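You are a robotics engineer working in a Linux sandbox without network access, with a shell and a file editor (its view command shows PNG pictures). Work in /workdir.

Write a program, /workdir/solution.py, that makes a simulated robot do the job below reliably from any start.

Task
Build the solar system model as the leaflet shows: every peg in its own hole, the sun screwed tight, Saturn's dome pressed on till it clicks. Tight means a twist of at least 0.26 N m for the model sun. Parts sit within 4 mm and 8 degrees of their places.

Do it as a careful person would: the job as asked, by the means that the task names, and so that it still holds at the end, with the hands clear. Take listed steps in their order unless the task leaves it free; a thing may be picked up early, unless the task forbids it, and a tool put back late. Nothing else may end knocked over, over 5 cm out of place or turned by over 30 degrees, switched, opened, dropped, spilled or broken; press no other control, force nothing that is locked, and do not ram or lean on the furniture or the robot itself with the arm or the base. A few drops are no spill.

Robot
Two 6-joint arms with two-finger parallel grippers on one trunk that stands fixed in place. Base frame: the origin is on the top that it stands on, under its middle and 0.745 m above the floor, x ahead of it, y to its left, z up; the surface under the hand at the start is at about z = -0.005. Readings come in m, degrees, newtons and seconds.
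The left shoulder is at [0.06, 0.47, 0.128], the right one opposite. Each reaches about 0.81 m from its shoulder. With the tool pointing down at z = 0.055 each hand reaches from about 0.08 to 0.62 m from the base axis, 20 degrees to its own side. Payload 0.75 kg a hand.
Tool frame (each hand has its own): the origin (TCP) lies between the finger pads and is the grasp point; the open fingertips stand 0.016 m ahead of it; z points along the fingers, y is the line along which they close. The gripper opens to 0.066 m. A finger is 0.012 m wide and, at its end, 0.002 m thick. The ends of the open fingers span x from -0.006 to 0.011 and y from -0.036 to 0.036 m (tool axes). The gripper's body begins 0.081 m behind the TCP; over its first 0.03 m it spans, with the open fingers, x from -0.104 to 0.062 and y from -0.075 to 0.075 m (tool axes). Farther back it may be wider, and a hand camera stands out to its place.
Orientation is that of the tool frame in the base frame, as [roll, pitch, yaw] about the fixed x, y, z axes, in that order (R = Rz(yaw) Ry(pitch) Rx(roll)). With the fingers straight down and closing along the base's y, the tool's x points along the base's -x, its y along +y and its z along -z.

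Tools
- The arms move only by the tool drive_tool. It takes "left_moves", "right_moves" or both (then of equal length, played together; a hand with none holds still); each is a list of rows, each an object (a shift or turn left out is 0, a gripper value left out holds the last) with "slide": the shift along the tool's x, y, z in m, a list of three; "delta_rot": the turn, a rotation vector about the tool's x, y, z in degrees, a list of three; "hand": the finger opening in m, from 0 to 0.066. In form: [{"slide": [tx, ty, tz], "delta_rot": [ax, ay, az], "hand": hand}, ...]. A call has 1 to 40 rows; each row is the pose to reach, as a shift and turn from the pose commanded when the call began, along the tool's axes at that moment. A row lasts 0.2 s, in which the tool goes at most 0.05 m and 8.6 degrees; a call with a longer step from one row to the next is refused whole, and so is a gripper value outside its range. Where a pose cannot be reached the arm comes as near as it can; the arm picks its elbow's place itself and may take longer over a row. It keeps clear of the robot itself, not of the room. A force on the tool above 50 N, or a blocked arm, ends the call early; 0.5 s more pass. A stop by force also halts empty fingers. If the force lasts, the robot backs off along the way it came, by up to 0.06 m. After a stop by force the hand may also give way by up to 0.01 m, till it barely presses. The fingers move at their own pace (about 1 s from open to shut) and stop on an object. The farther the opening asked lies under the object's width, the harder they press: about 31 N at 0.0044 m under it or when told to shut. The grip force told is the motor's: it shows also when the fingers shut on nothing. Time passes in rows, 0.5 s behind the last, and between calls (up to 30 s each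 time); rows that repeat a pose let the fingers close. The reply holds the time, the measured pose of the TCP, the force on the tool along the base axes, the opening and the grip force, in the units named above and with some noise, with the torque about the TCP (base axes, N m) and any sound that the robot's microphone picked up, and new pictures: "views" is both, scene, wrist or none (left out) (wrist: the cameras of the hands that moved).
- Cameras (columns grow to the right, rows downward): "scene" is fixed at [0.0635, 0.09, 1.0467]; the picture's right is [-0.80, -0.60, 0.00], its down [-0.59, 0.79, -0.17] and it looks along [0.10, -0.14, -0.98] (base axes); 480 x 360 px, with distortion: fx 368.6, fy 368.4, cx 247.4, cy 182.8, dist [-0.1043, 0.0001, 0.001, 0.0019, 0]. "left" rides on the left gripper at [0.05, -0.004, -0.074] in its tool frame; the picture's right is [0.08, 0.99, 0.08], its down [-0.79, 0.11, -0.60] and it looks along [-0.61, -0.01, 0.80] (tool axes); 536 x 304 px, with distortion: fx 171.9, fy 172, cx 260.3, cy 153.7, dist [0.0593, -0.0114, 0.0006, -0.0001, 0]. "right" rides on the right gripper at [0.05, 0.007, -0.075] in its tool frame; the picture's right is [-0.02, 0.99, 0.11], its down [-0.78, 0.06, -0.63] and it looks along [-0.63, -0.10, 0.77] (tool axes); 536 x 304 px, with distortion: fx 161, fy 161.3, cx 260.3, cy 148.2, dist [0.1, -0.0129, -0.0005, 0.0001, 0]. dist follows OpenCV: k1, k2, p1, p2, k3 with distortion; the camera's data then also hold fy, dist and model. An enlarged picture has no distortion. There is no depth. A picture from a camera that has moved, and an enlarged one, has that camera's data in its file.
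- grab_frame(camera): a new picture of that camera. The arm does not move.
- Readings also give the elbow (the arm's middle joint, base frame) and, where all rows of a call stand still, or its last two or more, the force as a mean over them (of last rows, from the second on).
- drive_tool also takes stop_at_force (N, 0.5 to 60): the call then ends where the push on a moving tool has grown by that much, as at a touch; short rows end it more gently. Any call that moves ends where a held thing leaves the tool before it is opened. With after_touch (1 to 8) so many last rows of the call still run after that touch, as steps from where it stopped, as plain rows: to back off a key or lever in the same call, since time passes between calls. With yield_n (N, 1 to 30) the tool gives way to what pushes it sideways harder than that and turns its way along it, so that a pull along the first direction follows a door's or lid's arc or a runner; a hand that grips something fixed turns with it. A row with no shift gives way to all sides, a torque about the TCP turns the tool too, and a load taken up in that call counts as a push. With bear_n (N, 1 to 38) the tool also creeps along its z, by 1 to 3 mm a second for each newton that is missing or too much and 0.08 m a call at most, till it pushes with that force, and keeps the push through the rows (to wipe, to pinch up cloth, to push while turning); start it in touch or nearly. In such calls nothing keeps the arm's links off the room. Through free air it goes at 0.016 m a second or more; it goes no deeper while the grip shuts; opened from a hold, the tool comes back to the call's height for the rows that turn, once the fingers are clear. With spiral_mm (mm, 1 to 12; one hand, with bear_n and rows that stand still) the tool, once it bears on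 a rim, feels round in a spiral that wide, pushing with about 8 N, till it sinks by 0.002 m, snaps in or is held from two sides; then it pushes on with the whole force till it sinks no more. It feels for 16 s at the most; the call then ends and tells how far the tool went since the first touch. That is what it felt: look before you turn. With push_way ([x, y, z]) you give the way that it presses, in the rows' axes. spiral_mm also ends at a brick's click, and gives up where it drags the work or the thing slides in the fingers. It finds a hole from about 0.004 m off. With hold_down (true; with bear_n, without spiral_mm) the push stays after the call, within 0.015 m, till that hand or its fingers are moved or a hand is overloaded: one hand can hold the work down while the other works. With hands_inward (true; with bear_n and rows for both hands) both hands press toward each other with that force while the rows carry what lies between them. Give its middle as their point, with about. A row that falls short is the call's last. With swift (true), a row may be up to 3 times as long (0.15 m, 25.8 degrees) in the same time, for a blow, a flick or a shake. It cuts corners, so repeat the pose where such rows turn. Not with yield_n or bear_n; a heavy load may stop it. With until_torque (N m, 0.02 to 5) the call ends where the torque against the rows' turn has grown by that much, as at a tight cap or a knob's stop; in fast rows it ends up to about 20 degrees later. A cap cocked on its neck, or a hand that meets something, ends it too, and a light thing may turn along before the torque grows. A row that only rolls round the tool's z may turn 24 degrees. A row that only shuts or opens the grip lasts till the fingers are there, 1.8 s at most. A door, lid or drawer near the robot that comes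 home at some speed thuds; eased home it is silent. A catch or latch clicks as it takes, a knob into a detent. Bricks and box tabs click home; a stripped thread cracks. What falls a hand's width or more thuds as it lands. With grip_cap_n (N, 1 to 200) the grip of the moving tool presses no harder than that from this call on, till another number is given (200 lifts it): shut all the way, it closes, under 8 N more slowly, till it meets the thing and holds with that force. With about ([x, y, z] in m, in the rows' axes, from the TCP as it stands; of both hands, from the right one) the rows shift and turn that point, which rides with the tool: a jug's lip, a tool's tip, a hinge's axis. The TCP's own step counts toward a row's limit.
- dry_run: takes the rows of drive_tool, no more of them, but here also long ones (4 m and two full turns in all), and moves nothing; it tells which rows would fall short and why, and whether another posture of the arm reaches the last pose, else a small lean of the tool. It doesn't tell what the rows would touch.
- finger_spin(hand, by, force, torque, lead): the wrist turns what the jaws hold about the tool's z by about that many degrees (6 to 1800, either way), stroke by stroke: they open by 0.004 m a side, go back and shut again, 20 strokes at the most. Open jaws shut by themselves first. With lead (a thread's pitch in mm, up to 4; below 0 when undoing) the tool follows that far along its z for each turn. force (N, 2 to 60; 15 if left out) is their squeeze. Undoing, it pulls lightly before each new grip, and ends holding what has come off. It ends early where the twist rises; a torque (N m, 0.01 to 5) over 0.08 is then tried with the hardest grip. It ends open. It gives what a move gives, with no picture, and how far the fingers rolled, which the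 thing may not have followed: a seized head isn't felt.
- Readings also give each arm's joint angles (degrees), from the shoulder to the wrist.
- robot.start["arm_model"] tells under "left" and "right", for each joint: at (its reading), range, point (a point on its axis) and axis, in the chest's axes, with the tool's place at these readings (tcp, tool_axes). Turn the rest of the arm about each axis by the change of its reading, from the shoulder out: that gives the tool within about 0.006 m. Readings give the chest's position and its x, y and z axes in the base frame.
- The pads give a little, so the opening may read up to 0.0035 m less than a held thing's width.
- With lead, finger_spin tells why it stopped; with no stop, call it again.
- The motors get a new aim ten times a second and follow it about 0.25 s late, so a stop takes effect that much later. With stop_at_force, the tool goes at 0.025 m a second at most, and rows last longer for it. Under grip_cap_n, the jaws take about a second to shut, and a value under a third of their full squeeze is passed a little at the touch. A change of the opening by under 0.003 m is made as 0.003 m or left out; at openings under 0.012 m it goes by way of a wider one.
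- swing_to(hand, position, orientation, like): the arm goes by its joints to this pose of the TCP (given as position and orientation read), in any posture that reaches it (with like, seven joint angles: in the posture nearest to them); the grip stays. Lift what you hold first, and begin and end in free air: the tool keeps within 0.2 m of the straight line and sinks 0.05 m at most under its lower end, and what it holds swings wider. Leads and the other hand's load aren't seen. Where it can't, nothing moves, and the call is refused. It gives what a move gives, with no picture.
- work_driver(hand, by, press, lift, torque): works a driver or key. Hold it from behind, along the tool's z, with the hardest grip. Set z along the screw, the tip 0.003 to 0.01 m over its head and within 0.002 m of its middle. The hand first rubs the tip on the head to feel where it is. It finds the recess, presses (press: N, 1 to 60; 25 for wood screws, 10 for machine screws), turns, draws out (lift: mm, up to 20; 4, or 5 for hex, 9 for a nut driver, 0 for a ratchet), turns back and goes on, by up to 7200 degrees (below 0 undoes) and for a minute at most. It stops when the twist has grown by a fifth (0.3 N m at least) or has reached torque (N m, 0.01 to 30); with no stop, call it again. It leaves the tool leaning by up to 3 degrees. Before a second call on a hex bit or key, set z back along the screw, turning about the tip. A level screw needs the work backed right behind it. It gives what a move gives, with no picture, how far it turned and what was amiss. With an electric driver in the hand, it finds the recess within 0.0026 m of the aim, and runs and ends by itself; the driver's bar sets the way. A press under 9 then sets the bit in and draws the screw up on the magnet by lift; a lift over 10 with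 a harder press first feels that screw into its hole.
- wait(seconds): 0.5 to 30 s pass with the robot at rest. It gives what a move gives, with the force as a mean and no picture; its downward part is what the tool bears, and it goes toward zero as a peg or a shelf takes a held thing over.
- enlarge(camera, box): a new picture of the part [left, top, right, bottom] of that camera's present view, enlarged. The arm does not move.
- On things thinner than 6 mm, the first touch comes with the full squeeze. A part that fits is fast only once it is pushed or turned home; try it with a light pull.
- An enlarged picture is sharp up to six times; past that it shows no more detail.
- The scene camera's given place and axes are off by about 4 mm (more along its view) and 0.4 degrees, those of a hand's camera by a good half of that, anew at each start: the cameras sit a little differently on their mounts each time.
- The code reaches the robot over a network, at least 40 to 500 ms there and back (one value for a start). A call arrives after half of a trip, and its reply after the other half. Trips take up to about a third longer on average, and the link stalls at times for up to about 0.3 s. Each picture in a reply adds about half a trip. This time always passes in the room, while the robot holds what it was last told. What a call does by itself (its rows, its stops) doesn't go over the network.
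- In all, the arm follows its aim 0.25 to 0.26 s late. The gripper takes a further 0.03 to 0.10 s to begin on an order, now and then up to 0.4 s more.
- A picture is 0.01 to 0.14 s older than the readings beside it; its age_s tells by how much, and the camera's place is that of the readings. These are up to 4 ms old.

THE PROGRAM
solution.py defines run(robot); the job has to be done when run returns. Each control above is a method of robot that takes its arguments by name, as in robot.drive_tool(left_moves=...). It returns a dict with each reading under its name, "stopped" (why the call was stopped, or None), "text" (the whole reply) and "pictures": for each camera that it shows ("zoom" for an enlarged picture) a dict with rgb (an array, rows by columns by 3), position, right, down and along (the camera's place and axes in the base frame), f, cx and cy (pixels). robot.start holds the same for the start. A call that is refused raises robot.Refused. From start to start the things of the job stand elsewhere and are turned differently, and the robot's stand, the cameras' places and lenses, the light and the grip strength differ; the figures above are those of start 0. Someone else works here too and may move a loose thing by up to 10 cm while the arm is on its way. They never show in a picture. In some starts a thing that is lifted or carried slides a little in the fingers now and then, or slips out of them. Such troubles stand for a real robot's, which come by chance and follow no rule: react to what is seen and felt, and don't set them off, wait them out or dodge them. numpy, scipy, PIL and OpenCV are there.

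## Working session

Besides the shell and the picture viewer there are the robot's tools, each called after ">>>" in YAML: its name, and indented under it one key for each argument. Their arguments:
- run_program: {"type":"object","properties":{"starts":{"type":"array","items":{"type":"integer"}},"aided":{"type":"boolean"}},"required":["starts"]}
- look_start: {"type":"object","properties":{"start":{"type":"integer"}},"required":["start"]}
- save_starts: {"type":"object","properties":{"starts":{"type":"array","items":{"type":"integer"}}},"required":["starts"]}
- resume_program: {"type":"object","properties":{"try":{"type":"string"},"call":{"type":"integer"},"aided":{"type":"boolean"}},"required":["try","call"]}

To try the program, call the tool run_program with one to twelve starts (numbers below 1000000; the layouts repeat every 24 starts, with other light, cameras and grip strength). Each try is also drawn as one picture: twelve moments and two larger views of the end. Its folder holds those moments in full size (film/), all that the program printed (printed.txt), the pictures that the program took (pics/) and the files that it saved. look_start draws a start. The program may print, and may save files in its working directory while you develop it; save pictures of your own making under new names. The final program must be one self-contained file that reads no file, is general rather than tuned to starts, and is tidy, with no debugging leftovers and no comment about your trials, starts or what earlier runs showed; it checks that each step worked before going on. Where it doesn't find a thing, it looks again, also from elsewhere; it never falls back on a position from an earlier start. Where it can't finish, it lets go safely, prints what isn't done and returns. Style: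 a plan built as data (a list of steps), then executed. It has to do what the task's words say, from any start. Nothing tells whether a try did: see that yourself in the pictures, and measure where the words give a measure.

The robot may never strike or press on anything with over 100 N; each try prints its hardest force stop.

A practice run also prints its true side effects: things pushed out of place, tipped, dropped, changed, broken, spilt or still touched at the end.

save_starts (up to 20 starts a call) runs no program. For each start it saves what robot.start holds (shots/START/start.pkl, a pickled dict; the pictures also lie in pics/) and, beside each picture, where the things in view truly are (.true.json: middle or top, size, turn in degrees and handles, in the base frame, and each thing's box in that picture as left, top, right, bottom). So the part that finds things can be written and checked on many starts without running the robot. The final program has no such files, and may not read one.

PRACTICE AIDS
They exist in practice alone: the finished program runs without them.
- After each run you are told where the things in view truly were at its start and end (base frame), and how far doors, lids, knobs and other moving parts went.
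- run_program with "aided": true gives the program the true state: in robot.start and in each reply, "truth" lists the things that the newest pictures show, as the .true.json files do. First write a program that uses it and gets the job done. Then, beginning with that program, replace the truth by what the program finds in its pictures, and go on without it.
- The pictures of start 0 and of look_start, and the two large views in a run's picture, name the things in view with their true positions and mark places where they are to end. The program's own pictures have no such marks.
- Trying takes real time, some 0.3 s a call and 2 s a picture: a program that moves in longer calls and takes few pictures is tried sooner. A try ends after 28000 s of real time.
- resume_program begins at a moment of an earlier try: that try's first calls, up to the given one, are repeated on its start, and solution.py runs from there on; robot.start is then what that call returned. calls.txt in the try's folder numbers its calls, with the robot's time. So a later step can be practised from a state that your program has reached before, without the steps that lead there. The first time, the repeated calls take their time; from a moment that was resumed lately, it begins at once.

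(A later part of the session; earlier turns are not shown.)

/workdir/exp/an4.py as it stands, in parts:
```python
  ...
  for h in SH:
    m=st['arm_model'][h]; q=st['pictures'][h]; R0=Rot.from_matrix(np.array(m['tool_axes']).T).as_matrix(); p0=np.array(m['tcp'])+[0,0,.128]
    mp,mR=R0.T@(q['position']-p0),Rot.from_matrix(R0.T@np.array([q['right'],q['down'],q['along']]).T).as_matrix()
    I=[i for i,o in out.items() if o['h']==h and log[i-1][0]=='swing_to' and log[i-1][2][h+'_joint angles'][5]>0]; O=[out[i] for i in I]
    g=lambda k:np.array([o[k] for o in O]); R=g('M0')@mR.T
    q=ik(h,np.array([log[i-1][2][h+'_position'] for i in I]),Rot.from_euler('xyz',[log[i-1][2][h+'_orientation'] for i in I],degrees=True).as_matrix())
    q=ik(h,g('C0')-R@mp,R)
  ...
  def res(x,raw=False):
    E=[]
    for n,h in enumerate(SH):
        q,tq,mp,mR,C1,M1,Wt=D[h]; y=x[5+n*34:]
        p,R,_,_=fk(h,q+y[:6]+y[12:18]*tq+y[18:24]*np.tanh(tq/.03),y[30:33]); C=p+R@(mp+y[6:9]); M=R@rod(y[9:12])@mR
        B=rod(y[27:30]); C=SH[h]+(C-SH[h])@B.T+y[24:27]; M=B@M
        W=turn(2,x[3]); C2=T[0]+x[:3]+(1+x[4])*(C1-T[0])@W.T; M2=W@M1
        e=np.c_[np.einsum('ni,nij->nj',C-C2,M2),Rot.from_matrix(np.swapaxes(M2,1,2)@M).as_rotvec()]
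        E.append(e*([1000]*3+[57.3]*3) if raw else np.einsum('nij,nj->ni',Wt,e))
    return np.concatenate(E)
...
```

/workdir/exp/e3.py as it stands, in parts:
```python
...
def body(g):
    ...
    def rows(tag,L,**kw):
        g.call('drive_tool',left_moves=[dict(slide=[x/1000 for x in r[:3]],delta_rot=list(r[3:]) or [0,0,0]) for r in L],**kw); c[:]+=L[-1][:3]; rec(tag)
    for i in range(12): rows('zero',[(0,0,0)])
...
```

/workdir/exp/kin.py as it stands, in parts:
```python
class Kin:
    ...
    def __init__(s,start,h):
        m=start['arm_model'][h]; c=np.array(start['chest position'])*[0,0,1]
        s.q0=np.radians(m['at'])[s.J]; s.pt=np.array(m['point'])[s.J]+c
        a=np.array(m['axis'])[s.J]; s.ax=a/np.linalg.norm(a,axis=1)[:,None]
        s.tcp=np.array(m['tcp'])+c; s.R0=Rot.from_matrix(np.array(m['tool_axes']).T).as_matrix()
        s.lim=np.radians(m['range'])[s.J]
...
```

```bash
mkdir -p /workdir/src /workdir/dev; cd /workdir; cat > src/10_kit.py <<'E'
"""Build the solar system model with two arms and their hand cameras.

The printed orbit disc is the reference for everything: each picture of it locates the
camera, and those pictures calibrate both arms.  The loose parts are found by their outlines
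in many pictures.  PLAN lists the leaflet's steps; each one is carried out, checked by
camera or by feel, and tried again if need be.  Lengths are in metres, angles in radians.
"""
import itertools
from collections import namedtuple

import cv2
import numpy as np
from numpy.linalg import norm
from scipy.optimize import linear_sum_assignment
from scipy.spatial.transform import Rotation

DEG = np.pi / 180
UP = np.array([0., 0., 1.])


# ------------------------------------------------------------------ geometry

def unit(v):
    return v / (norm(v, axis=-1, keepdims=True) + 1e-12)


def dot(a, b):
    return np.sum(a * b, axis=-1)


def flat(v):
    return v * [1, 1, 0]


def angle_between(a, b):
    return np.arccos(np.clip(dot(unit(a), unit(b)), -1, 1))


def polar(radius, degrees):
    return radius * np.array([np.cos(degrees * DEG), np.sin(degrees * DEG), 0.])


def circle(n):
    """n unit vectors round the z axis."""
    a = np.arange(n) * 2 * np.pi / n
    return np.stack([np.cos(a), np.sin(a), 0 * a], -1)


def turn(axis, angle):
    """Rotation matrices about coordinate axis 0, 1 or 2."""
    angle = np.asarray(angle, float)
    i, j = (axis + 1) % 3, (axis + 2) % 3
    R = np.zeros(angle.shape + (3, 3))
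    R[..., axis, axis] = 1
    R[..., i, i] = R[..., j, j] = np.cos(angle)
    R[..., j, i], R[..., i, j] = np.sin(angle), -np.sin(angle)
    return R


def rot(vector):
    return Rotation.from_rotvec(vector).as_matrix()


def rotvec(R):
    return Rotation.from_matrix(R).as_rotvec()


def inv(R):
    return np.swapaxes(R, -1, -2)


def tip_over(a, b):
    """The smallest rotation that takes direction a to direction b."""
    return rot(unit(np.cross(a, b)) * angle_between(a, b)[..., None])


def tool_axes(heading, tilt=0.):
    """The fingers point down, then lean by tilt toward heading, where the camera looks."""
    return turn(2, heading) @ turn(1, np.pi - np.asarray(tilt))


def robust_step(J, error, prior, floor, start):
    """Solve J x = error, ignoring outliers; prior is each unknown's expected size."""
    x, scale = np.zeros(J.shape[1]), start
    for _ in range(10):
        left = error - J @ x
        scale = max(floor, min(scale, 3 * np.median(abs(left))))
        weighted = J.T / (1 + (left / scale) ** 2) ** 2
        H = weighted @ J + np.diag((floor / np.asarray(prior)) ** 2)
        x = np.linalg.solve(H, weighted @ error)
    return x, error - J @ x, H


# ------------------------------------------------------------------ the kit
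# Its proportions; the common scale is measured.  Places are in the disc's frame: the origin
# is the middle of its face and the lettering reads along x.

DISC_RADIUS, DISC_THICK, BOARD_THICK = .12, .02, .006
ORBITS = [.0459, .0549, .06395, .07395, .083, .091, .09905, .106]
SPOT_RADIUS, MARK_RADIUS, HOLE_RADIUS = .0202, .0082, .0039
HOLES = {'mercury': polar(.046, 250), 'venus': polar(.055, 330), 'earth': polar(.064, 200),
         'mars': polar(.074, 290), 'jupiter': polar(.0832, 140), 'bowl': polar(.091, 45),
         'uranus': polar(.099, 355), 'neptune': polar(.1061, 95), 'moon': polar(.0931, 218.95)}
E
cat > src/20_view.py <<'E'


# ------------------------------------------------------------------ pictures

def sample(image, uv):
    uv = np.asarray(uv, 'f4')
    return cv2.remap(image, uv[..., 0], uv[..., 1], cv2.INTER_LINEAR,
                     borderMode=cv2.BORDER_REPLICATE)


def peak(response):
    """Each row's highest point: its index, its place in -1..1 and whether it lies inside."""
    n = response.shape[1]
    top = response.argmax(1)
    i, rows = np.clip(top, 1, n - 2), np.arange(len(top))
    a, b, c = response[rows, i - 1], response[rows, i], response[rows, i + 1]
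    fine = i + np.clip((a - c) / (2 * (a - 2 * b + c) - 1e-9), -1, 1)
    return (rows, i), 2 * fine / (n - 1) - 1, top == i


def camera_pose(picture):
    axes = np.array([picture['right'], picture['down'], picture['along']]).T
    return np.array(picture['position'], float), rot(rotvec(axes))


class View:
    """An enlarged picture, with its camera's place C and axes M."""

    def __init__(self, picture, arm):
        self.rgb, self.f = picture['rgb'], picture['f']
        self.middle = np.array([picture['cx'], picture['cy']])
        self.size = np.array(self.rgb.shape[1::-1])
        self.arm, self.opening = arm, arm.opening
        C, M = camera_pose(picture)
        R = M @ arm.mount[1].T
        self.joints = arm.joints(C - R @ arm.mount[0], R)
        self.place()

    def place(self):
        self.C, self.M = self.arm.camera(self.joints)

    def pixel(self, X):
        d = (X - self.C) @ self.M
        return self.middle + self.f * d[..., :2] / np.maximum(d[..., 2:], 1e-3)

    def ray(self, uv):
        d = (uv - self.middle) / self.f
        return unit(np.concatenate([d, np.ones_like(d[..., :1])], -1) @ self.M.T)

    def inside(self, uv, margin=3):
        return ((uv > margin) & (uv < self.size - 1 - margin)).all(-1)

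    def pose_jacobian(self, X):
        d = (X - self.C) @ self.M
        x, y, z = d[:, 0] / d[:, 2], d[:, 1] / d[:, 2], d[:, 2]
        return self.f * np.stack([np.c_[-1 / z, 0 * z, x / z, x * y, -1 - x * x, y],
                                  np.c_[0 * z, -1 / z, y / z, 1 + y * y, -x * y, -x]], 1)

    def nudge(self, step):
        self.C, self.M = self.C + self.M @ step[:3], self.M @ rot(step[3:6])


# ------------------------------------------------------------------ the orbit disc

def find_marks(view, centre, half):
    """Dark holes inside bright rings on the level of centre: their places and pixels."""
    steps = np.arange(-half, half, .001)
    grid = centre + np.stack(np.meshgrid(steps, steps, [0.]), -1)[:, :, 0]
    uv = view.pixel(grid)
    light = cv2.GaussianBlur(np.log(sample(view.rgb.max(2), uv) + np.float32(12)), (0, 0), .8)

    def around(mm):
        shifts = np.round(mm * circle(12)[:, :2]).astype(int)
        return np.sort([np.roll(light, s, (0, 1)) for s in shifts], 0)

    ring = around(6)
    score = np.minimum(ring[0] - light, 2 * (ring[6] - around(11)[6])) * view.inside(uv)
    tops = (score == cv2.dilate(score, np.ones((11, 11)))) & (score > .25)
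    best = np.argsort(-score[tops])[:16]
    return grid[tops][best], uv[tops][best]


def match_marks(points, known=None):
    """Lay the hole pattern on the points: matched indices, complex turn and origin."""
    model = np.array([complex(*h[:2]) for h in HOLES.values()])
    seen = points[:, 0] + 1j * points[:, 1]
    best, result = 4.6 if known is None else 2.7, None
    for i, j in itertools.combinations(range(len(seen)), 2):
        turns = (seen[j] - seen[i]) / (model - model[:, None] + 1e-9)
        likely = abs(abs(turns) - 1) < .25 if known is None else abs(turns - known) < .25
        for a, b in zip(*np.nonzero(likely)):
            origin = seen[i] - turns[a, b] * model[a]
            gaps = abs((origin + turns[a, b] * model)[:, None] - seen)
            fits = np.maximum(0, 1 - (gaps.min(1) / .009) ** 2)
            if fits.sum() > best:
                best, result = fits.sum(), (fits > 0, gaps.argmin(1)[fits > 0], turns[a, b], origin)
    return result


def disc_lines():
    """Points on the disc's print, their normals, and the step there (0 for a bright line)."""
    circles = [(0, r, int(r * 1500), 0) for r in ORBITS] + [(0, SPOT_RADIUS, 40, -1)]
    for hole in HOLES.values():
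        circles += [(hole, MARK_RADIUS, 24, -1), (hole, HOLE_RADIUS, 12, 1)]
    rows = [(c + r * circle(n), circle(n), np.full(n, step)) for c, r, n, step in circles]
    return [np.concatenate(column) for column in zip(*rows)]


class Disc:
    """The disc's pose and the kit's scale."""
    LINES = disc_lines()

    def __init__(self, origin, yaw, scale):
        self.origin, self.yaw, self.scale = origin, yaw, scale

    @classmethod
    def find(cls, view, centre):
        match = match_marks(find_marks(view, centre, .3)[0])
        if match is None:
            return None
        origin = np.array([match[3].real, match[3].imag, centre[2]])
        return cls(origin, np.angle(match[2]), .96)

    def world(self, local):
        return self.origin + self.scale * np.asarray(local) @ turn(2, self.yaw).T

    def local(self, X):
        return (X - self.origin) @ turn(2, self.yaw) / self.scale

    def snap(self, view):
        """Roughly place a camera whose pose is far off, by the ringed holes."""
        points, uv = find_marks(view, self.origin, .24)
        match = match_marks(points, self.scale * np.exp(1j * self.yaw)) or match_marks(points)
        if match is None:
            return False
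        X, uv = self.world(list(HOLES.values()))[match[0]], uv[match[1]]
        back = turn(2, self.yaw - np.angle(match[2]))
        view.C = self.origin + back @ (view.C - [match[3].real, match[3].imag, self.origin[2]])
        view.M = back @ view.M
        for _ in range(8):
            J = view.pose_jacobian(X).reshape(-1, 6)
            damping = np.diag([1e5] * 3 + [1e3] * 3)
            view.nudge(np.linalg.solve(J.T @ J + damping, J.T @ (uv - view.pixel(X)).ravel()))
        return True

    def track(self, view):
        """Place the camera exactly by the print.  Gives the pose's covariance, or None."""
        points, normals, step = self.LINES
        X, outward = self.world(points), normals @ turn(2, self.yaw).T
        image = cv2.GaussianBlur(view.rgb.max(2).astype('f4'), (0, 0), .7)
        for reach in (.003, .002, .0012, .001):
            uv = view.pixel(X)
            n = unit(view.pixel(X + 1e-4 * np.cross(UP, outward)) - uv)[:, ::-1] * [1, -1]
            zoom = dot(view.pixel(X + 1e-4 * outward) - uv, n) / 1e-4
            n, zoom = n * np.sign(zoom)[:, None], abs(zoom)
            span, gap = np.clip(zoom * reach, 1.2, 20), np.clip(zoom * .0008, 1.5, 8)[:, None]
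            offsets = np.linspace(-1, 1, 21) * span[:, None]
            a, b, c, d, e = [sample(image, uv[:, None] + (offsets + o)[..., None] * n[:, None])
                             for o in (-gap, -.8, 0, .8, gap)]
            edge = step[:, None] * (d - b)
            at, place, ok = peak(np.where(step[:, None] == 0, c - (a + e) / 2, edge))
            ok &= view.inside(uv, 4) & (zoom > 450) & ((X - view.C) @ view.M[:, 2] > .02)
            ok &= np.where(step == 0, (c - np.maximum(a, e))[at] > 3, edge[at] > 9)
            if ok.sum() < 100:
                return None
            J = np.einsum('nij,ni->nj', view.pose_jacobian(X[ok]), n[ok])
            x, left, H = robust_step(np.c_[J, step[ok] == -1, step[ok] == 1], (place * span)[ok],
                                     [.015] * 3 + [.05] * 3 + [.15] * 2, .15, np.median(span))
            view.nudge(x)
        good = abs(left) < np.maximum(.5, .0002 * zoom[ok])
        if good.sum() < 150 or good.mean() < .65 or (good & (step[ok] != 0)).sum() < 30:
            return None
        return np.linalg.inv(H)[:6, :6] * .6 ** 2
E
cat > src/30_arm.py <<'E'


# ------------------------------------------------------------------ the arms

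OPEN = .066
SAFE_HEIGHT = .16
JOINT_AXES = [2, 1, 1, 2, 1, 2]
JOINT_LIMITS = np.array([[-170, 170], [-85, 78], [22, 160], [-100, 100], [20, 120], [-165, 165]]) * DEG
# Expected size of an arm's errors: joint zeros, camera shift and turn, base shift and
# tilt, lengths of upper arm and forearm.
ERROR_SIZES = np.r_[.03, .02, .02, .08, .05, .04, [.0025] * 3, [.004] * 3,
                    [.008] * 3, .006, .006, .0015, .0015]
NO_ERROR = 0 * ERROR_SIZES


class Arm:
    """One arm.  Poses are true ones unless they are called read or aim."""

    def __init__(self, robot, side):
        self.robot, self.side, self.reply = robot, side, robot.start
        model = robot.start['arm_model'][side]
        chest = np.array(robot.start['chest position'])
        points, tcp = np.array(model['point']) + chest, np.array(model['tcp']) + chest
        self.shoulder = points[1]
        self.links = norm([points[3] - points[1], points[5] - points[3], tcp - points[5]], axis=1)
        self.lens = robot.start['pictures'][side]
        C, M = camera_pose(self.lens)
        R = rot(rotvec(np.array(model['tool_axes']).T))
        self.mount = R.T @ (C - self.read()[0]), R.T @ M
        self.error = NO_ERROR
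        self.aim = self.read()
        self.opening = OPEN
        self.sounds = []

    # -- kinematics

    def base(self, error):
        return self.shoulder + error[12:15], turn(0, error[15]) @ turn(1, error[16])

    def forward(self, q, error=NO_ERROR):
        p, R = self.base(error)
        upper, fore, hand = self.links + np.r_[error[17:], 0]
        for i, length in enumerate([0, upper, fore, 0, 0, hand]):
            R = R @ turn(JOINT_AXES[i], q[..., i] + error[i])
            p = p + length * R[..., 2]
        return p, R

    def joints(self, p, R, error=NO_ERROR):
        origin, B = self.base(error)
        upper, fore, hand = self.links + np.r_[error[17:], 0]
        x, y, z = np.moveaxis((p - hand * R[..., 2] - origin) @ B, -1, 0)
        waist = np.arctan2(y, x)
        elbow = np.arccos(np.clip((x * x + y * y + z * z - upper ** 2 - fore ** 2)
                                  / (2 * upper * fore), -1, 1))
        lift = np.arctan2(np.hypot(x, y), z) - np.arctan2(fore * np.sin(elbow),
                                                          upper + fore * np.cos(elbow))
        W = inv(B @ turn(2, waist) @ turn(1, lift + elbow)) @ R
        return np.stack([waist, lift, elbow, np.arctan2(W[..., 1, 2], W[..., 0, 2]),
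                         np.arccos(np.clip(W[..., 2, 2], -1, 1)),
                         np.arctan2(W[..., 2, 1], -W[..., 2, 0])], -1) - error[:6]

    def camera(self, q, error=None):
        error = self.error if error is None else error
        p, R = self.forward(q, error)
        return p + R @ (self.mount[0] + error[6:9]), R @ rot(error[9:12]) @ self.mount[1]

    def leeway(self, p, R):
        """How far the joints stay from their limits at these poses."""
        q = self.joints(p, R, self.error)
        return np.minimum(q - JOINT_LIMITS[:, 0], JOINT_LIMITS[:, 1] - q).min(-1)

    # -- readings

    def reading(self, name):
        return self.reply[f'{self.side}_{name}']

    def read(self):
        R = Rotation.from_euler('xyz', self.reading('orientation'), degrees=True).as_matrix()
        return np.array(self.reading('position')), R

    def pose(self):
        return self.forward(self.joints(*self.read()), self.error)

    # -- camera

    def enlarge(self, box):
        reply = self.robot.enlarge(camera=self.side, box=[int(round(b)) for b in box])
        return View(reply['pictures']['zoom'], self)

    def look(self, points=None):
        """The sharpest picture that holds those of the points which the camera can see."""
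        lens = self.lens
        size = np.array(lens['rgb'].shape[1::-1])
        if points is None:
            return self.enlarge([0, 0, *size])
        C, M = self.camera(self.joints(*self.read()))
        d = (points - C) @ M
        xy = np.clip(d[:, :2] / np.maximum(d[:, 2:], .01), -1.8, 1.8)
        r2 = dot(xy, xy)[:, None]
        uv = lens['f'] * xy * (1 + lens['dist'][0] * r2 + lens['dist'][1] * r2 ** 2)
        uv = np.clip(uv + [lens['cx'], lens['cy']], 0, size)
        half = size * np.clip((np.ptp(uv, axis=0) / size).max(), 1 / 5, 1) / 2
        middle = np.clip((uv.min(0) + uv.max(0)) / 2, half, size - half)
        return self.enlarge([*(middle - half), *(middle + half)])

    def scan(self):
        """Overlapping enlarged pictures of all that shows above and between the fingers."""
        size = np.array(self.lens['rgb'].shape[1::-1])
        corners = [(x, y) for y in (0, .29) for x in (0, .3, .6)] + [(.3, .58)]
        return [self.enlarge([*(size * c), *(size * np.add(c, .4))]) for c in corners]

    # -- motion

    def call(self, name, **arguments):
        self.reply = getattr(self.robot, name)(**arguments)
        return self.reply

    def drive(self, aims, opening=None, **options):
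        """Send the motors through these poses, a row each."""
        for first in range(0, len(aims), 40):
            p0, R0 = self.aim
            rows = [{'slide': (R0.T @ (p - p0)).tolist(),
                     'delta_rot': (rotvec(R0.T @ R) / DEG).tolist()}
                    for p, R in aims[first:first + 40]]
            if opening is not None:
                self.opening = rows[0]['hand'] = float(np.clip(opening, 0, OPEN))
            self.call('drive_tool', **{self.side + '_moves': rows}, **options)
            self.aim = aims[first:first + 40][-1]
            if self.reply['stopped'] or 'bear_n' in options:
                self.aim = self.read()
                break
        return self.reply

    def shift(self, step, twist=(0, 0, 0), pace=.02, **options):
        """Move the aim straight by a step and a rotation vector, both in the base frame."""
        p, R = self.aim
        n = int(max(norm(step) / pace, norm(twist) / (6 * DEG))) + 1
        aims = [(p + t * np.asarray(step), rot(t * np.asarray(twist)) @ R)
                for t in np.arange(1, n + 1) / n]
        return self.drive(aims, **options)

    def follow(self, path, pace=.035, **options):
        """Drive along a finely drawn path of true poses, easing in and out."""
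        p, R = self.forward(self.joints(*path, self.error))
        fade = np.clip(1 - np.arange(len(p)) / (len(p) / 2), 0, 1)[:, None]
        p = p + fade * (self.aim[0] - p[0])
        R = rot(fade * rotvec(self.aim[1] @ R[0].T)) @ R
        cost = np.maximum(norm(np.diff(p, axis=0), axis=1) / pace,
                          norm(rotvec(inv(R[:-1]) @ R[1:]), axis=1) / (7.5 * DEG))
        gone = np.r_[0, np.cumsum(cost + 1e-9)]
        rows = np.r_[.5, np.ones(int(gone[-1])), .5].cumsum()
        q = self.joints(p, R)
        q = np.stack([np.interp(rows / rows[-1] * gone[-1], gone, j) for j in q.T], -1)
        return self.drive(list(zip(*self.forward(q))), **options)

    def arc(self, poses, n=40):
        """A path through these poses that swings about the shoulder."""
        keys = []
        for p, R in poses:
            wrist = p - self.links[2] * R[:, 2] - self.shoulder
            azimuth = np.arctan2(wrist[1], wrist[0])
            R = tool_axes(azimuth).T @ R
            lean = tip_over(UP, R[:, 2])
            keys.append([azimuth, *(turn(2, -azimuth) @ (p - self.shoulder)), *rotvec(lean),
                         rotvec(lean.T @ R)[2]])
        k = np.concatenate([np.linspace(a, b, n) for a, b in zip(keys, keys[1:])])
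        p = self.shoulder + np.einsum('nij,nj->ni', turn(2, k[:, 0]), k[:, 1:4])
        return p, tool_axes(k[:, 0]) @ rot(k[:, 4:7]) @ turn(2, k[:, 7])


class Calibration:
    """Fits both arms' errors and the kit's scale to the pictures of the disc."""

    def __init__(self, arms, disc):
        self.arms, self.disc = arms, disc
        self.sights = {arm: [] for arm in arms}
        self.usual = np.r_[disc.scale, NO_ERROR, NO_ERROR]
        self.sizes = np.r_[.04, ERROR_SIZES, ERROR_SIZES]
        self.state = 0 * self.sizes

    def add(self, view, covariance):
        floor = np.diag([.0002] * 3 + [.0006] * 3) ** 2
        weight = np.linalg.inv(np.linalg.cholesky(covariance + floor))
        offset = (view.C - self.disc.origin) / self.disc.scale
        self.sights[view.arm].append((view.joints, self.disc.origin, offset, view.M, weight))
        self.solve()

    def misfit(self, state, data):
        x, out = self.usual + state * self.sizes, []
        for arm, error in zip(self.arms, np.split(x[1:], 2)):
            if data[arm]:
                q, origin, offset, M, weight = data[arm]
                C, axes = arm.camera(q, error)
                shift = np.einsum('ni,nij->nj', C - origin - x[0] * offset, M)
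                D = inv(M) @ axes
                twist = (D - inv(D))[:, [2, 0, 1], [1, 2, 0]] / 2
                out.append(np.einsum('nij,nj->ni', weight, np.c_[shift, twist]))
        return np.concatenate(out)

    def solve(self):
        data = {arm: [np.array(c) for c in zip(*rows)] for arm, rows in self.sights.items()}
        eye = np.eye(len(self.state))
        for k in range(8):
            r = self.misfit(self.state, data)
            J = np.array([(self.misfit(self.state + 1e-4 * e, data) - r).ravel() / 1e-4 for e in eye])
            weighted = J / np.repeat(1 + (k > 1) * dot(r, r) / 30, 6)
            step = np.linalg.solve(weighted @ J.T + eye, weighted @ r.ravel() + self.state)
            self.state -= step
            if k > 1 and abs(step).max() < .01:
                break
        x = self.usual + self.state * self.sizes
        self.disc.scale = x[0]
        for arm, error in zip(self.arms, np.split(x[1:], 2)):
            arm.error = error
E
cat > dev/harness.py <<'E'


# ---- development harness (not part of the final program)
import pickle as _pk, time as _time, traceback as _tb, os as _os
np.set_printoptions(precision=4, suppress=True, linewidth=200)
class Rec:
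    def __init__(s, robot):
        s.r = robot; s.start = robot.start; s.Refused = robot.Refused; s.truth = {}; s.n = 0
        s.log = [('start', {}, s.strip(robot.start))]; s.tr(robot.start); s.t = 0; s.w0 = _time.time()
        s.out = open('dbg.txt', 'w')
    def tr(s, r):
        for t in r.get('truth') or []: s.truth[t['name'].split()[-1]] = t
    def strip(s, r):
        r = dict(r); r['pictures'] = {k: {a: b for a, b in v.items() if a != 'rgb'} for k, v in r.get('pictures', {}).items()}; return r
    def __getattr__(s, name):
        if name.startswith('__'): raise AttributeError(name)
        def f(**kw):
            try: r = getattr(s.r, name)(**kw)
            except s.Refused as e:
                s.log.append((name, kw, {'refused': str(e)})); dbg('REFUSED', name, e); raise
            s.n += 1; s.log.append((name, kw, s.strip(r))); s.tr(r); s.t = r.get('time_s', s.t)
            if name != 'enlarge':
                x = [l for l in r['text'].split('\n') if l and not l.startswith(('time_s', 'left_', 'right_', 'chest'))]
                if x or r['stopped']: dbg('   >>', name, r['stopped'], '|', ' | '.join(x))
            return r
        return f
REC = None
def dbg(*a):
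    if REC is None: return print(*a)
    print(f'[{REC.n} z{sum(l[0]=="enlarge" for l in REC.log)} {REC.t:.0f}s w{_time.time()-REC.w0:.0f}]', *a, file=REC.out, flush=True)
_main = run
def run(robot):
    global REC
    REC = Rec(robot)
    try: _main(REC)
    except Exception:
        dbg(_tb.format_exc()); print('CRASH', _tb.format_exc()[-400:])
    finally:
        dbg('end'); _pk.dump(REC.log, open('log.pkl', 'wb'))
E
cat > dev/replay.py <<'E'
import pickle,glob,cv2,numpy as np,sys,types
np.set_printoptions(precision=4,suppress=True,linewidth=200)
def load_src(extra=()):
    m=types.ModuleType('sol'); sys.modules['sol']=m; m.dbg=print
    for f in sorted(glob.glob('/workdir/src/*.py'))+list(extra): exec(compile(open(f).read(),f,'exec'),m.__dict__)
    return m
class End(BaseException): pass
def zooms(run): return sorted(glob.glob(run+'/pics/*zoom.png'),key=lambda f:int(f.split('/')[-1].split('_')[0]))
class Replay:
    class Refused(Exception): pass
    def __init__(s,run,stop=10**9):
        s.log=pickle.load(open(run+'/log.pkl','rb')); s.i=0; s.stop=stop; s.truth={}
        s.files=dict(zip([i for i,l in enumerate(s.log) if l[0]=='enlarge' and 'refused' not in l[2]],zooms(run)))
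        s.start=s.log[0][2]; s.tr(s.start)
        for c,p in s.start['pictures'].items(): p['rgb']=np.zeros((360,480,3) if c=='scene' else (304,536,3),'u1')
    def tr(s,r):
        for t in r.get('truth') or []: s.truth[t['name'].split()[-1]]=t
    def __getattr__(s,name):
        if name.startswith('__'): raise AttributeError(name)
        def f(**kw):
            s.i+=1
            if s.i>=len(s.log) or s.i>s.stop or s.log[s.i][0]!=name: raise End(s.i,name)
            r=s.log[s.i][2]
            if 'refused' in r: raise s.Refused(r['refused'])
            s.tr(r)
            if name=='enlarge':
                r=dict(r); r['pictures']={'zoom':dict(r['pictures']['zoom'],rgb=cv2.imread(s.files[s.i])[:,:,::-1].copy())}
            return r
        return f
E
cp exp/plot.py dev/; cat > /tmp/cov.py <<'E'
import sys; sys.path.insert(0,'/workdir/dev')
from replay import *; from plot import *
S=load_src(); globals().update({k:v for k,v in S.__dict__.items() if k[0]!='_'})
rb=Replay('/workdir/runs/006_start26'); arms=[Arm(rb,'left'),Arm(rb,'right')]
P=[(.29,.05,.20,-20,0),(.19,.02,.15,10,20),(.27,.05,.17,-150,5),(.14,.18,.18,-70,15),(.18,.27,.19,10,0),(.27,.41,.20,-95,5),(.40,.36,.19,-50,0),(.33,.24,.18,0,10),(.37,.2,.17,-110,15)]
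g=np.stack(np.meshgrid(np.arange(.6,-.02,-.002),np.arange(.6,-.6,-.002),[.04],indexing='ij'),-1)[:,:,0]; cnt=np.zeros(g.shape[:2])
for a,sg in zip(arms,(1,-1)):
    for x,y,z,h,t in P:
        p=np.array([x,y*sg,z]);R=tool_axes(h*sg*DEG,t*DEG); q=a.joints(p,R)
        if sg==1: print((q/DEG).round(),a.leeway(p,R)/DEG)
        C,M=a.camera(q); d=(g-C)@M; u=200*d[...,0]/d[...,2]; v=200*d[...,1]/d[...,2]
        cnt+=(d[...,2]>0)&(abs(u)<260)&(v>-145)&((v<-25+.25*(abs(u)-70))|((abs(u)<65+.4*v)&(v<140)))&(norm(d,axis=-1)<.42)
im=cv2.applyColorMap(np.uint8(np.clip(cnt*32,0,255)),cv2.COLORMAP_JET)
import json
for s in range(24):
    for t in json.load(open(f'/workdir/shots/{s}/pics/000_scene.true.json'))['things']:
        if t['name'][:5] in('model','satur'): cv2.circle(im,(int((.6-t['centre'][1])*500),int((.6-t['centre'][0])*500)),2,(255,255,255),-1)
cv2.imwrite('/tmp/m.png',im)
E
python3 /tmp/cov.py 2>&1 | tail -12
```

```text
[-61.  36.  49.   0.  95. -41.] 25.361060085935247
[-82.  34.  65.  20.  83. -95.] 37.33861309702536
[-61.  34.  59.  -5.  87.  89.] 32.756705222380575
[-75.  -8. 110.   2.  64.  -6.] 43.99950197760192
[-59. -12. 109.   0.  83. -69.] 37.144524473473226
[-11. -16. 110.  -5.  85.  84.] 35.01332907613686
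[-18.  11.  86.  -0.  83.  32.] 37.324521530467166
[-44.   6.  94.   7.  72. -46.] 47.67169667198881
[-34.  19.  81. -15.  76.  79.] 43.62761313596966
```

View /tmp/m.png

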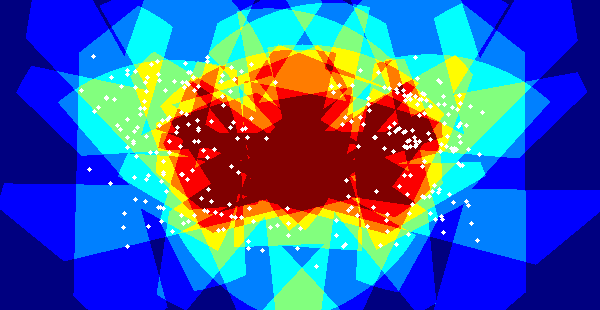

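```bash
cd /workdir; python3 - <<'E'
s=open('/tmp/cov.py').read()
import re
s=re.sub(r"P=\[.*\]\n","P=[(.29,.05,.20,-20,0),(.19,.02,.15,10,20),(.21,.05,.18,-160,5),(.14,.2,.18,-70,15),(.12,.3,.2,10,0),(.24,.42,.20,-120,0),(.27,.42,.19,0,5),(.42,.42,.19,-70,0),(.33,.24,.18,0,10),(.37,.2,.17,-110,15)]\n",s,1)
open('/tmp/cov.py','w').write(s)
E
python3 /tmp/cov.py 2>&1 | tail -12
cat > exp/e4.py <<'E'
SURVEY=[(.29,.05,.20,-20,0),(.19,.02,.15,10,20),(.21,.05,.18,-160,5),(.14,.2,.18,-70,15),(.12,.3,.2,10,0),(.24,.42,.20,-120,0),(.27,.42,.19,0,5),(.42,.42,.19,-70,0),(.33,.24,.18,0,10),(.37,.2,.17,-110,15)]
def go(a,p,R):
    a.follow(a.arc([a.pose(),(np.array(p),R)]),pace=.045)
def run(robot):
    arms=[Arm(robot,'left'),Arm(robot,'right')]
    for a,sg in zip(arms,(1,-1)): go(a,[.28,.45*sg,.22],tool_axes(0.))
    t=robot.truth.get('leaflet'); p=robot.start['pictures']['scene']
    if t:
        d=np.array(t['centre'])-p['position']; z=d@p['along']; u=p['cx']+p['f']*d@p['right']/z; v=p['cy']+p['f']*d@p['down']/z; w=.22*p['f']/z
        robot.enlarge(camera='scene',box=[int(max(0,u-w)),int(max(0,v-w*.7)),int(min(480,u+w)),int(min(360,v+w*.7))])
    disc=None; robot.views=[]
    for a,sg in zip(arms,(1,-1)):
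        for k,(x,y,z,h,t) in enumerate(SURVEY):
            go(a,[x,y*sg,z],tool_axes(h*sg*DEG,t*DEG))
            vs=a.scan(); robot.views+=vs
            if disc is None:
                disc=Disc.find(a.look(np.array([.31,0,.02])+circle(8)*[.15,.24,0]),np.array([.31,0,.02]))
                if disc is None: dbg('no disc'); continue
                cal=Calibration(arms,disc); robot.cal=cal
            v=a.look(disc.world(.115*circle(12))); C,M=v.C,v.M
            cov=disc.track(v) if disc.snap(v) else None
            if cov is None:
                v.place(); cov=disc.track(v) if k>3 else None; dbg('no snap')
            if cov is not None:
                cal.add(v,cov); dbg(a.side,k,'pred err',((v.C-C)*1000).round(1),(rotvec(v.M@M.T)/DEG).round(2),round(disc.scale,4))
        go(a,[.28,.45*sg,.22],tool_axes(0.))
    dbg(disc.origin,disc.yaw/DEG,disc.scale*.24,robot.truth['disc'])
E
cat > dev/mk.sh <<'E'
#!/bin/sh
cd /workdir; cat src/*.py "$@" dev/harness.py > solution.py; python3 -c "import ast;ast.parse(open('solution.py').read())"
E
chmod +x dev/mk.sh; dev/mk.sh exp/e4.py
```

```text
[-61.  36.  49.   0.  95. -41.] 25.361060085935247
[-82.  34.  65.  20.  83. -95.] 37.33861309702536
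[-68.  29.  65.  -5.  87.  92.] 33.15666453921631
[-74. -12. 113.   1.  65.  -5.] 44.681669143193865
[-71. -23. 115.   0.  88. -81.] 31.879397528204812
[-16. -22. 114.  -0.  88. 104.] 32.4103967605896
[-15. -19. 114.   1.  80. -15.] 40.24576622404205
[-8. 12. 85. -0. 83. 62.] 37.083830259408316
[-44.   6.  94.   7.  72. -46.] 47.67169667198881
[-34.  19.  81. -15.  76.  79.] 43.62761313596966<stdin>:3: DeprecationWarning: 'count' is passed as positional argument
```

>>> run_program:
  starts: [25,14]
  aided: true

```text
start 25: the program ran to its end; ended at 104 s after 186 calls; force stops 0; side effects: none; picture: runs/008_start25/film.png
truly, at the start (base frame, m): model mercury middle [0.134, -0.288, 0.016], turned -13.0 degrees; model venus middle [0.424, 0.227, 0.001], turned 93.0 degrees; model earth middle [0.108, -0.087, 0.019], turned -102.0 degrees; model mars middle [0.317, 0.333, 0.017], turned -170.0 degrees; model jupiter middle [0.238, 0.276, 0.031], turned 153.0 degrees; saturn bowl middle [0.354, -0.188, 0.025], turned 124.0 degrees; model uranus middle [0.104, 0.006, 0.021], turned -32.0 degrees; model neptune middle [0.3, 0.195, 0.026], turned 148.0 degrees; model moon middle [0.183, 0.272, 0.021], turned 129.0 degrees; saturn ring middle [0.32, -0.26, 0.01], turned 110.0 degrees; model sun middle [0.422, -0.185, 0.018], turned 103.0 degrees; saturn dome middle [0.398, -0.253, 0.02], turned -85.0 degrees; orbit disc middle [0.301, -0.012, 0.012], turned -85.0 degrees; cream work board middle [0.301, -0.012, 0.004], turned -85.0 degrees; solar system leaflet middle [0.565, -0.04, 0.124], turned -84.0 degrees; pink t-shirt middle [0.376, -0.482, 0.023], its own corners (two of the hem, then the upper outer ends) [[0.389, -0.56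, -0.007], [0.373, -0.489, -0.007], [0.47, -0.423, -0.007], [0.305, -0.543, -0.007]], the middle of its top edge [0.391, -0.396, -0.003], 20% lying open
truly, at the end (base frame, m): model mercury middle [0.134, -0.288, 0.016], turned -13.0 degrees; model venus middle [0.424, 0.227, 0.001], turned 93.0 degrees; model earth middle [0.108, -0.087, 0.019], turned -102.0 degrees; model mars middle [0.317, 0.333, 0.017], turned -170.0 degrees; model jupiter middle [0.238, 0.276, 0.031], turned 153.0 degrees; saturn bowl middle [0.354, -0.188, 0.025], turned 124.0 degrees; model uranus middle [0.104, 0.006, 0.021], turned -32.0 degrees; model neptune middle [0.3, 0.195, 0.026], turned 148.0 degrees; model moon middle [0.183, 0.272, 0.021], turned 129.0 degrees; saturn ring middle [0.32, -0.26, 0.01], turned 110.0 degrees; model sun middle [0.422, -0.185, 0.018], turned 103.0 degrees; saturn dome middle [0.398, -0.253, 0.02], turned -85.0 degrees; pink t-shirt middle [0.376, -0.482, 0.023], its own corners (two of the hem, then the upper outer ends) [[0.389, -0.56, -0.007], [0.373, -0.489, -0.007], [0.47, -0.423, -0.007], [0.305, -0.543, -0.007]], the middle of its top edge [0.391, -0.396, -0.003], 20% lying open

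start 14: the program ran to its end; ended at 164 s after 186 calls; force stops 0; side effects: none; picture: runs/008_start14/film.png
truly, at the start (base frame, m): model mercury middle [0.207, -0.096, 0.03], turned 138.0 degrees; model venus middle [0.192, -0.225, 0.032], turned -135.0 degrees; model earth middle [0.327, 0.307, 0.033], turned 47.0 degrees; model mars middle [0.404, 0.387, 0.025], turned -163.0 degrees; model jupiter middle [0.472, 0.298, 0.04], turned 166.0 degrees; saturn bowl middle [0.358, -0.103, 0.034], turned 169.0 degrees; model uranus middle [0.359, 0.205, 0.036], turned -91.0 degrees; model neptune middle [0.255, 0.273, 0.035], turned -2.0 degrees; model moon middle [0.144, 0.354, 0.023], turned -121.0 degrees; saturn ring middle [0.318, -0.215, 0.018], turned -75.0 degrees; model sun middle [0.459, -0.121, 0.026], turned -3.0 degrees; saturn dome middle [0.4, -0.22, 0.028], turned -93.0 degrees; orbit disc middle [0.339, 0.047, 0.02], turned -93.0 degrees; cream work board middle [0.339, 0.047, 0.011], turned -93.0 degrees; solar system leaflet middle [0.608, -0.012, 0.131], turned -94.0 degrees
truly, at the end (base frame, m): model mercury middle [0.207, -0.096, 0.03], turned 138.0 degrees; model venus middle [0.192, -0.225, 0.032], turned -135.0 degrees; model earth middle [0.327, 0.307, 0.033], turned 47.0 degrees; model mars middle [0.404, 0.387, 0.025], turned -163.0 degrees; model jupiter middle [0.472, 0.298, 0.04], turned 166.0 degrees; saturn bowl middle [0.358, -0.103, 0.034], turned 169.0 degrees; model uranus middle [0.359, 0.205, 0.036], turned -91.0 degrees; model neptune middle [0.255, 0.273, 0.035], turned -2.0 degrees; model moon middle [0.144, 0.354, 0.023], turned -121.0 degrees; saturn ring middle [0.318, -0.215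, 0.018], turned -75.0 degrees; model sun middle [0.459, -0.121, 0.026], turned -3.0 degrees; saturn dome middle [0.4, -0.22, 0.028], turned -93.0 degrees; pink t-shirt middle [0.34, -0.429, 0.03], its own corners (two of the hem, then the upper outer ends) [[0.34, -0.508, 0.0], [0.336, -0.435, 0.0], [0.441, -0.385, 0.0], [0.26, -0.479, 0.0]], the middle of its top edge [0.368, -0.346, 0.003], 20% lying open; cream work board middle [0.339, 0.047, 0.011], turned -93.0 degrees; orbit disc middle [0.339, 0.047, 0.02], turned -93.0 degrees
```

```bash
cd /workdir; for d in $(ls -d runs/* | tail -2); do echo $d; cut -c1-220 $d/dbg.txt | tail -32; done
```

```text
runs/008_start14
[68 z58 62s w63]    >> drive_tool None | left joints allow a turn about the tool's z of: [110.0, -230.0]
[76 z66 62s w68] left 7 pred err [ 0.4 -0.1 -1. ] [-0.05 -0.03 -0.04] 0.9718
[77 z66 69s w70]    >> drive_tool None | left joints allow a turn about the tool's z of: [220.0, -120.0]
[85 z74 69s w75] left 8 pred err [ 0.1 -0.   0.4] [-0.02  0.01 -0.03] 0.9718
[86 z74 77s w78]    >> drive_tool None | left joints allow a turn about the tool's z of: [100.0, -250.0]
[94 z82 77s w83] left 9 pred err [ 0.1  0.5 -0.7] [-0.09 -0.    0.05] 0.9722
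[95 z82 85s w86]    >> drive_tool None | left joints allow a turn about the tool's z of: [180.0, -160.0]
[96 z82 88s w88]    >> drive_tool None | right joints allow a turn about the tool's z of: [130.0, -210.0]
[104 z90 88s w95] right 0 pred err [ 17.7  16.4 -10.8] [-0.45 -2.78  0.72] 0.9725
[105 z90 93s w97]    >> drive_tool None | right joints allow a turn about the tool's z of: [70.0, -270.0]
[113 z98 93s w102] right 1 pred err [ 3.4 -3.1  1. ] [ 0.24 -0.2  -0.25] 0.9741
[114 z98 103s w106]    >> drive_tool None | right joints allow a turn about the tool's z of: [260.0, -80.0]
[122 z106 103s w111] no snap
[123 z106 110s w114]    >> drive_tool None | right joints allow a turn about the tool's z of: [160.0, -180.0]
[131 z114 110s w119] right 3 pred err [ 1.4  1.2 -1.1] [-0.01  0.1   0.06] 0.9746
[132 z114 117s w122]    >> drive_tool None | right joints allow a turn about the tool's z of: [90.0, -260.0]
[140 z122 117s w126] no snap
[140 z122 117s w126] right 4 pred err [-0.8 -0.7  0.8] [-0.05  0.12 -0.03] 0.9739
[141 z122 126s w130]    >> drive_tool None | right joints allow a turn about the tool's z of: [280.0, -60.0]
[149 z130 126s w135] right 5 pred err [ 0.8 -0.8  0.4] [-0.02 -0.06  0.03] 0.9731
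[150 z130 134s w138]    >> drive_tool None | right joints allow a turn about the tool's z of: [160.0, -180.0]
[158 z138 134s w143] no snap
[158 z138 134s w143] right 6 pred err [-2.2  0.9  0.4] [-0.07 -0.06 -0.19] 0.9732
[159 z138 141s w146]    >> drive_tool None | right joints allow a turn about the tool's z of: [240.0, -110.0]
[167 z146 141s w150] right 7 pred err [-0.3  0.6 -0.2] [-0.04  0.04  0.03] 0.9736
[168 z146 148s w153]    >> drive_tool None | right joints allow a turn about the tool's z of: [130.0, -220.0]
[176 z154 148s w157] right 8 pred err [-0.4  0.1  0.5] [-0.04 -0.   -0.05] 0.9736
[177 z154 156s w160]    >> drive_tool None | right joints allow a turn about the tool's z of: [250.0, -90.0]
[185 z162 156s w165] right 9 pred err [-0.   0.1 -0.1] [0.03 0.03 0.02] 0.9736
[186 z162 164s w168]    >> drive_tool None | right joints allow a turn about the tool's z of: [170.0, -170.0]
[186 z162 164s w168] [0.355  0.0579 0.02  ] -93.55223256969344 0.23366540753041679 {'name': 'orbit disc', 'centre': [0.339, 0.047, 0.02], 'size': [0.234, 0.234, 0.031], 'yaw': -93.0, 'tilt': 0, 'foot_top_z': [0.004, 0.03
[186 z162 164s w168] end
runs/008_start25
[76 z66 41s w52] no snap
[76 z66 41s w52] left 7 pred err [ 0.3 -0.2 -1.1] [-0.01  0.02  0.01] 0.9213
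[77 z66 45s w54]    >> drive_tool None | left joints allow a turn about the tool's z of: [210.0, -130.0]
[85 z74 45s w58] no snap
[85 z74 45s w58] left 8 pred err [-0.5  0.   0.6] [ 0.07 -0.1  -0.01] 0.9213
[86 z74 50s w61]    >> drive_tool None | left joints allow a turn about the tool's z of: [90.0, -260.0]
[94 z82 50s w64] left 9 pred err [-0.3  0.  -0.4] [-0.05 -0.04  0.06] 0.9214
[95 z82 54s w67]    >> drive_tool None | left joints allow a turn about the tool's z of: [170.0, -180.0]
[96 z82 57s w69]    >> drive_tool None | right joints allow a turn about the tool's z of: [130.0, -210.0]
[104 z90 57s w72] right 0 pred err [ -5.5 -28.    5.8] [1.14 5.05 1.19] 0.9213
[105 z90 60s w74]    >> drive_tool None | right joints allow a turn about the tool's z of: [70.0, -270.0]
[113 z98 60s w77] right 1 pred err [-1.7 -6.7 -0.7] [ 0.66 -0.09  0.3 ] 0.9217
[114 z98 67s w81]    >> drive_tool None | right joints allow a turn about the tool's z of: [260.0, -80.0]
[122 z106 67s w85] right 2 pred err [-0.8 -4.4  0.3] [ 0.26 -0.06  0.04] 0.9221
[123 z106 71s w87]    >> drive_tool None | right joints allow a turn about the tool's z of: [160.0, -180.0]
[131 z114 71s w91] right 3 pred err [-0.4  1.5  2.9] [-0.02  0.01  0.04] 0.9228
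[132 z114 75s w94]    >> drive_tool None | right joints allow a turn about the tool's z of: [90.0, -260.0]
[140 z122 75s w98] right 4 pred err [-0.1 -0.5  1. ] [-0.07  0.09 -0.02] 0.9217
[141 z122 81s w101]    >> drive_tool None | right joints allow a turn about the tool's z of: [270.0, -80.0]
[149 z130 81s w105] right 5 pred err [ 1.3 -1.3 -0.4] [ 0.13 -0.06 -0.03] 0.9204
[150 z130 86s w108]    >> drive_tool None | right joints allow a turn about the tool's z of: [150.0, -200.0]
[158 z138 86s w111] no snap
[158 z138 86s w111] right 6 pred err [-0.9  0.5  1.1] [-0.11 -0.04 -0.17] 0.9204
[159 z138 90s w113]    >> drive_tool None | right joints allow a turn about the tool's z of: [230.0, -110.0]
[167 z146 90s w117] right 7 pred err [-0.1 -0.  -0.8] [-0.03  0.1   0.02] 0.9206
[168 z146 94s w119]    >> drive_tool None | right joints allow a turn about the tool's z of: [120.0, -220.0]
[176 z154 94s w122] right 8 pred err [-0.2  0.1  0.2] [-0.05  0.03 -0.05] 0.9207
[177 z154 99s w125]    >> drive_tool None | right joints allow a turn about the tool's z of: [250.0, -100.0]
[185 z162 99s w128] right 9 pred err [-0.3  0.3 -0.3] [0.02 0.05 0.04] 0.9206
[186 z162 104s w131]    >> drive_tool None | right joints allow a turn about the tool's z of: [160.0, -190.0]
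[186 z162 104s w131] [ 0.2875 -0.0316  0.02  ] -82.33844441157306 0.22095568989693287 {'name': 'orbit disc', 'centre': [0.301, -0.012, 0.012], 'size': [0.222, 0.222, 0.03], 'yaw': -85.0, 'tilt': 0, 'foot_top_z': [-0.003,
[186 z162 104s w131] end
```

```bash
cd /workdir; sed -i "s/not l.startswith(('time_s', 'left_', 'right_', 'chest'))/not l.startswith(('time_s', 'left_', 'right_', 'chest', 'left joints allow', 'right joints allow'))/" dev/harness.py; dev/mk.sh exp/e4.py
```

```text
(no output)
```

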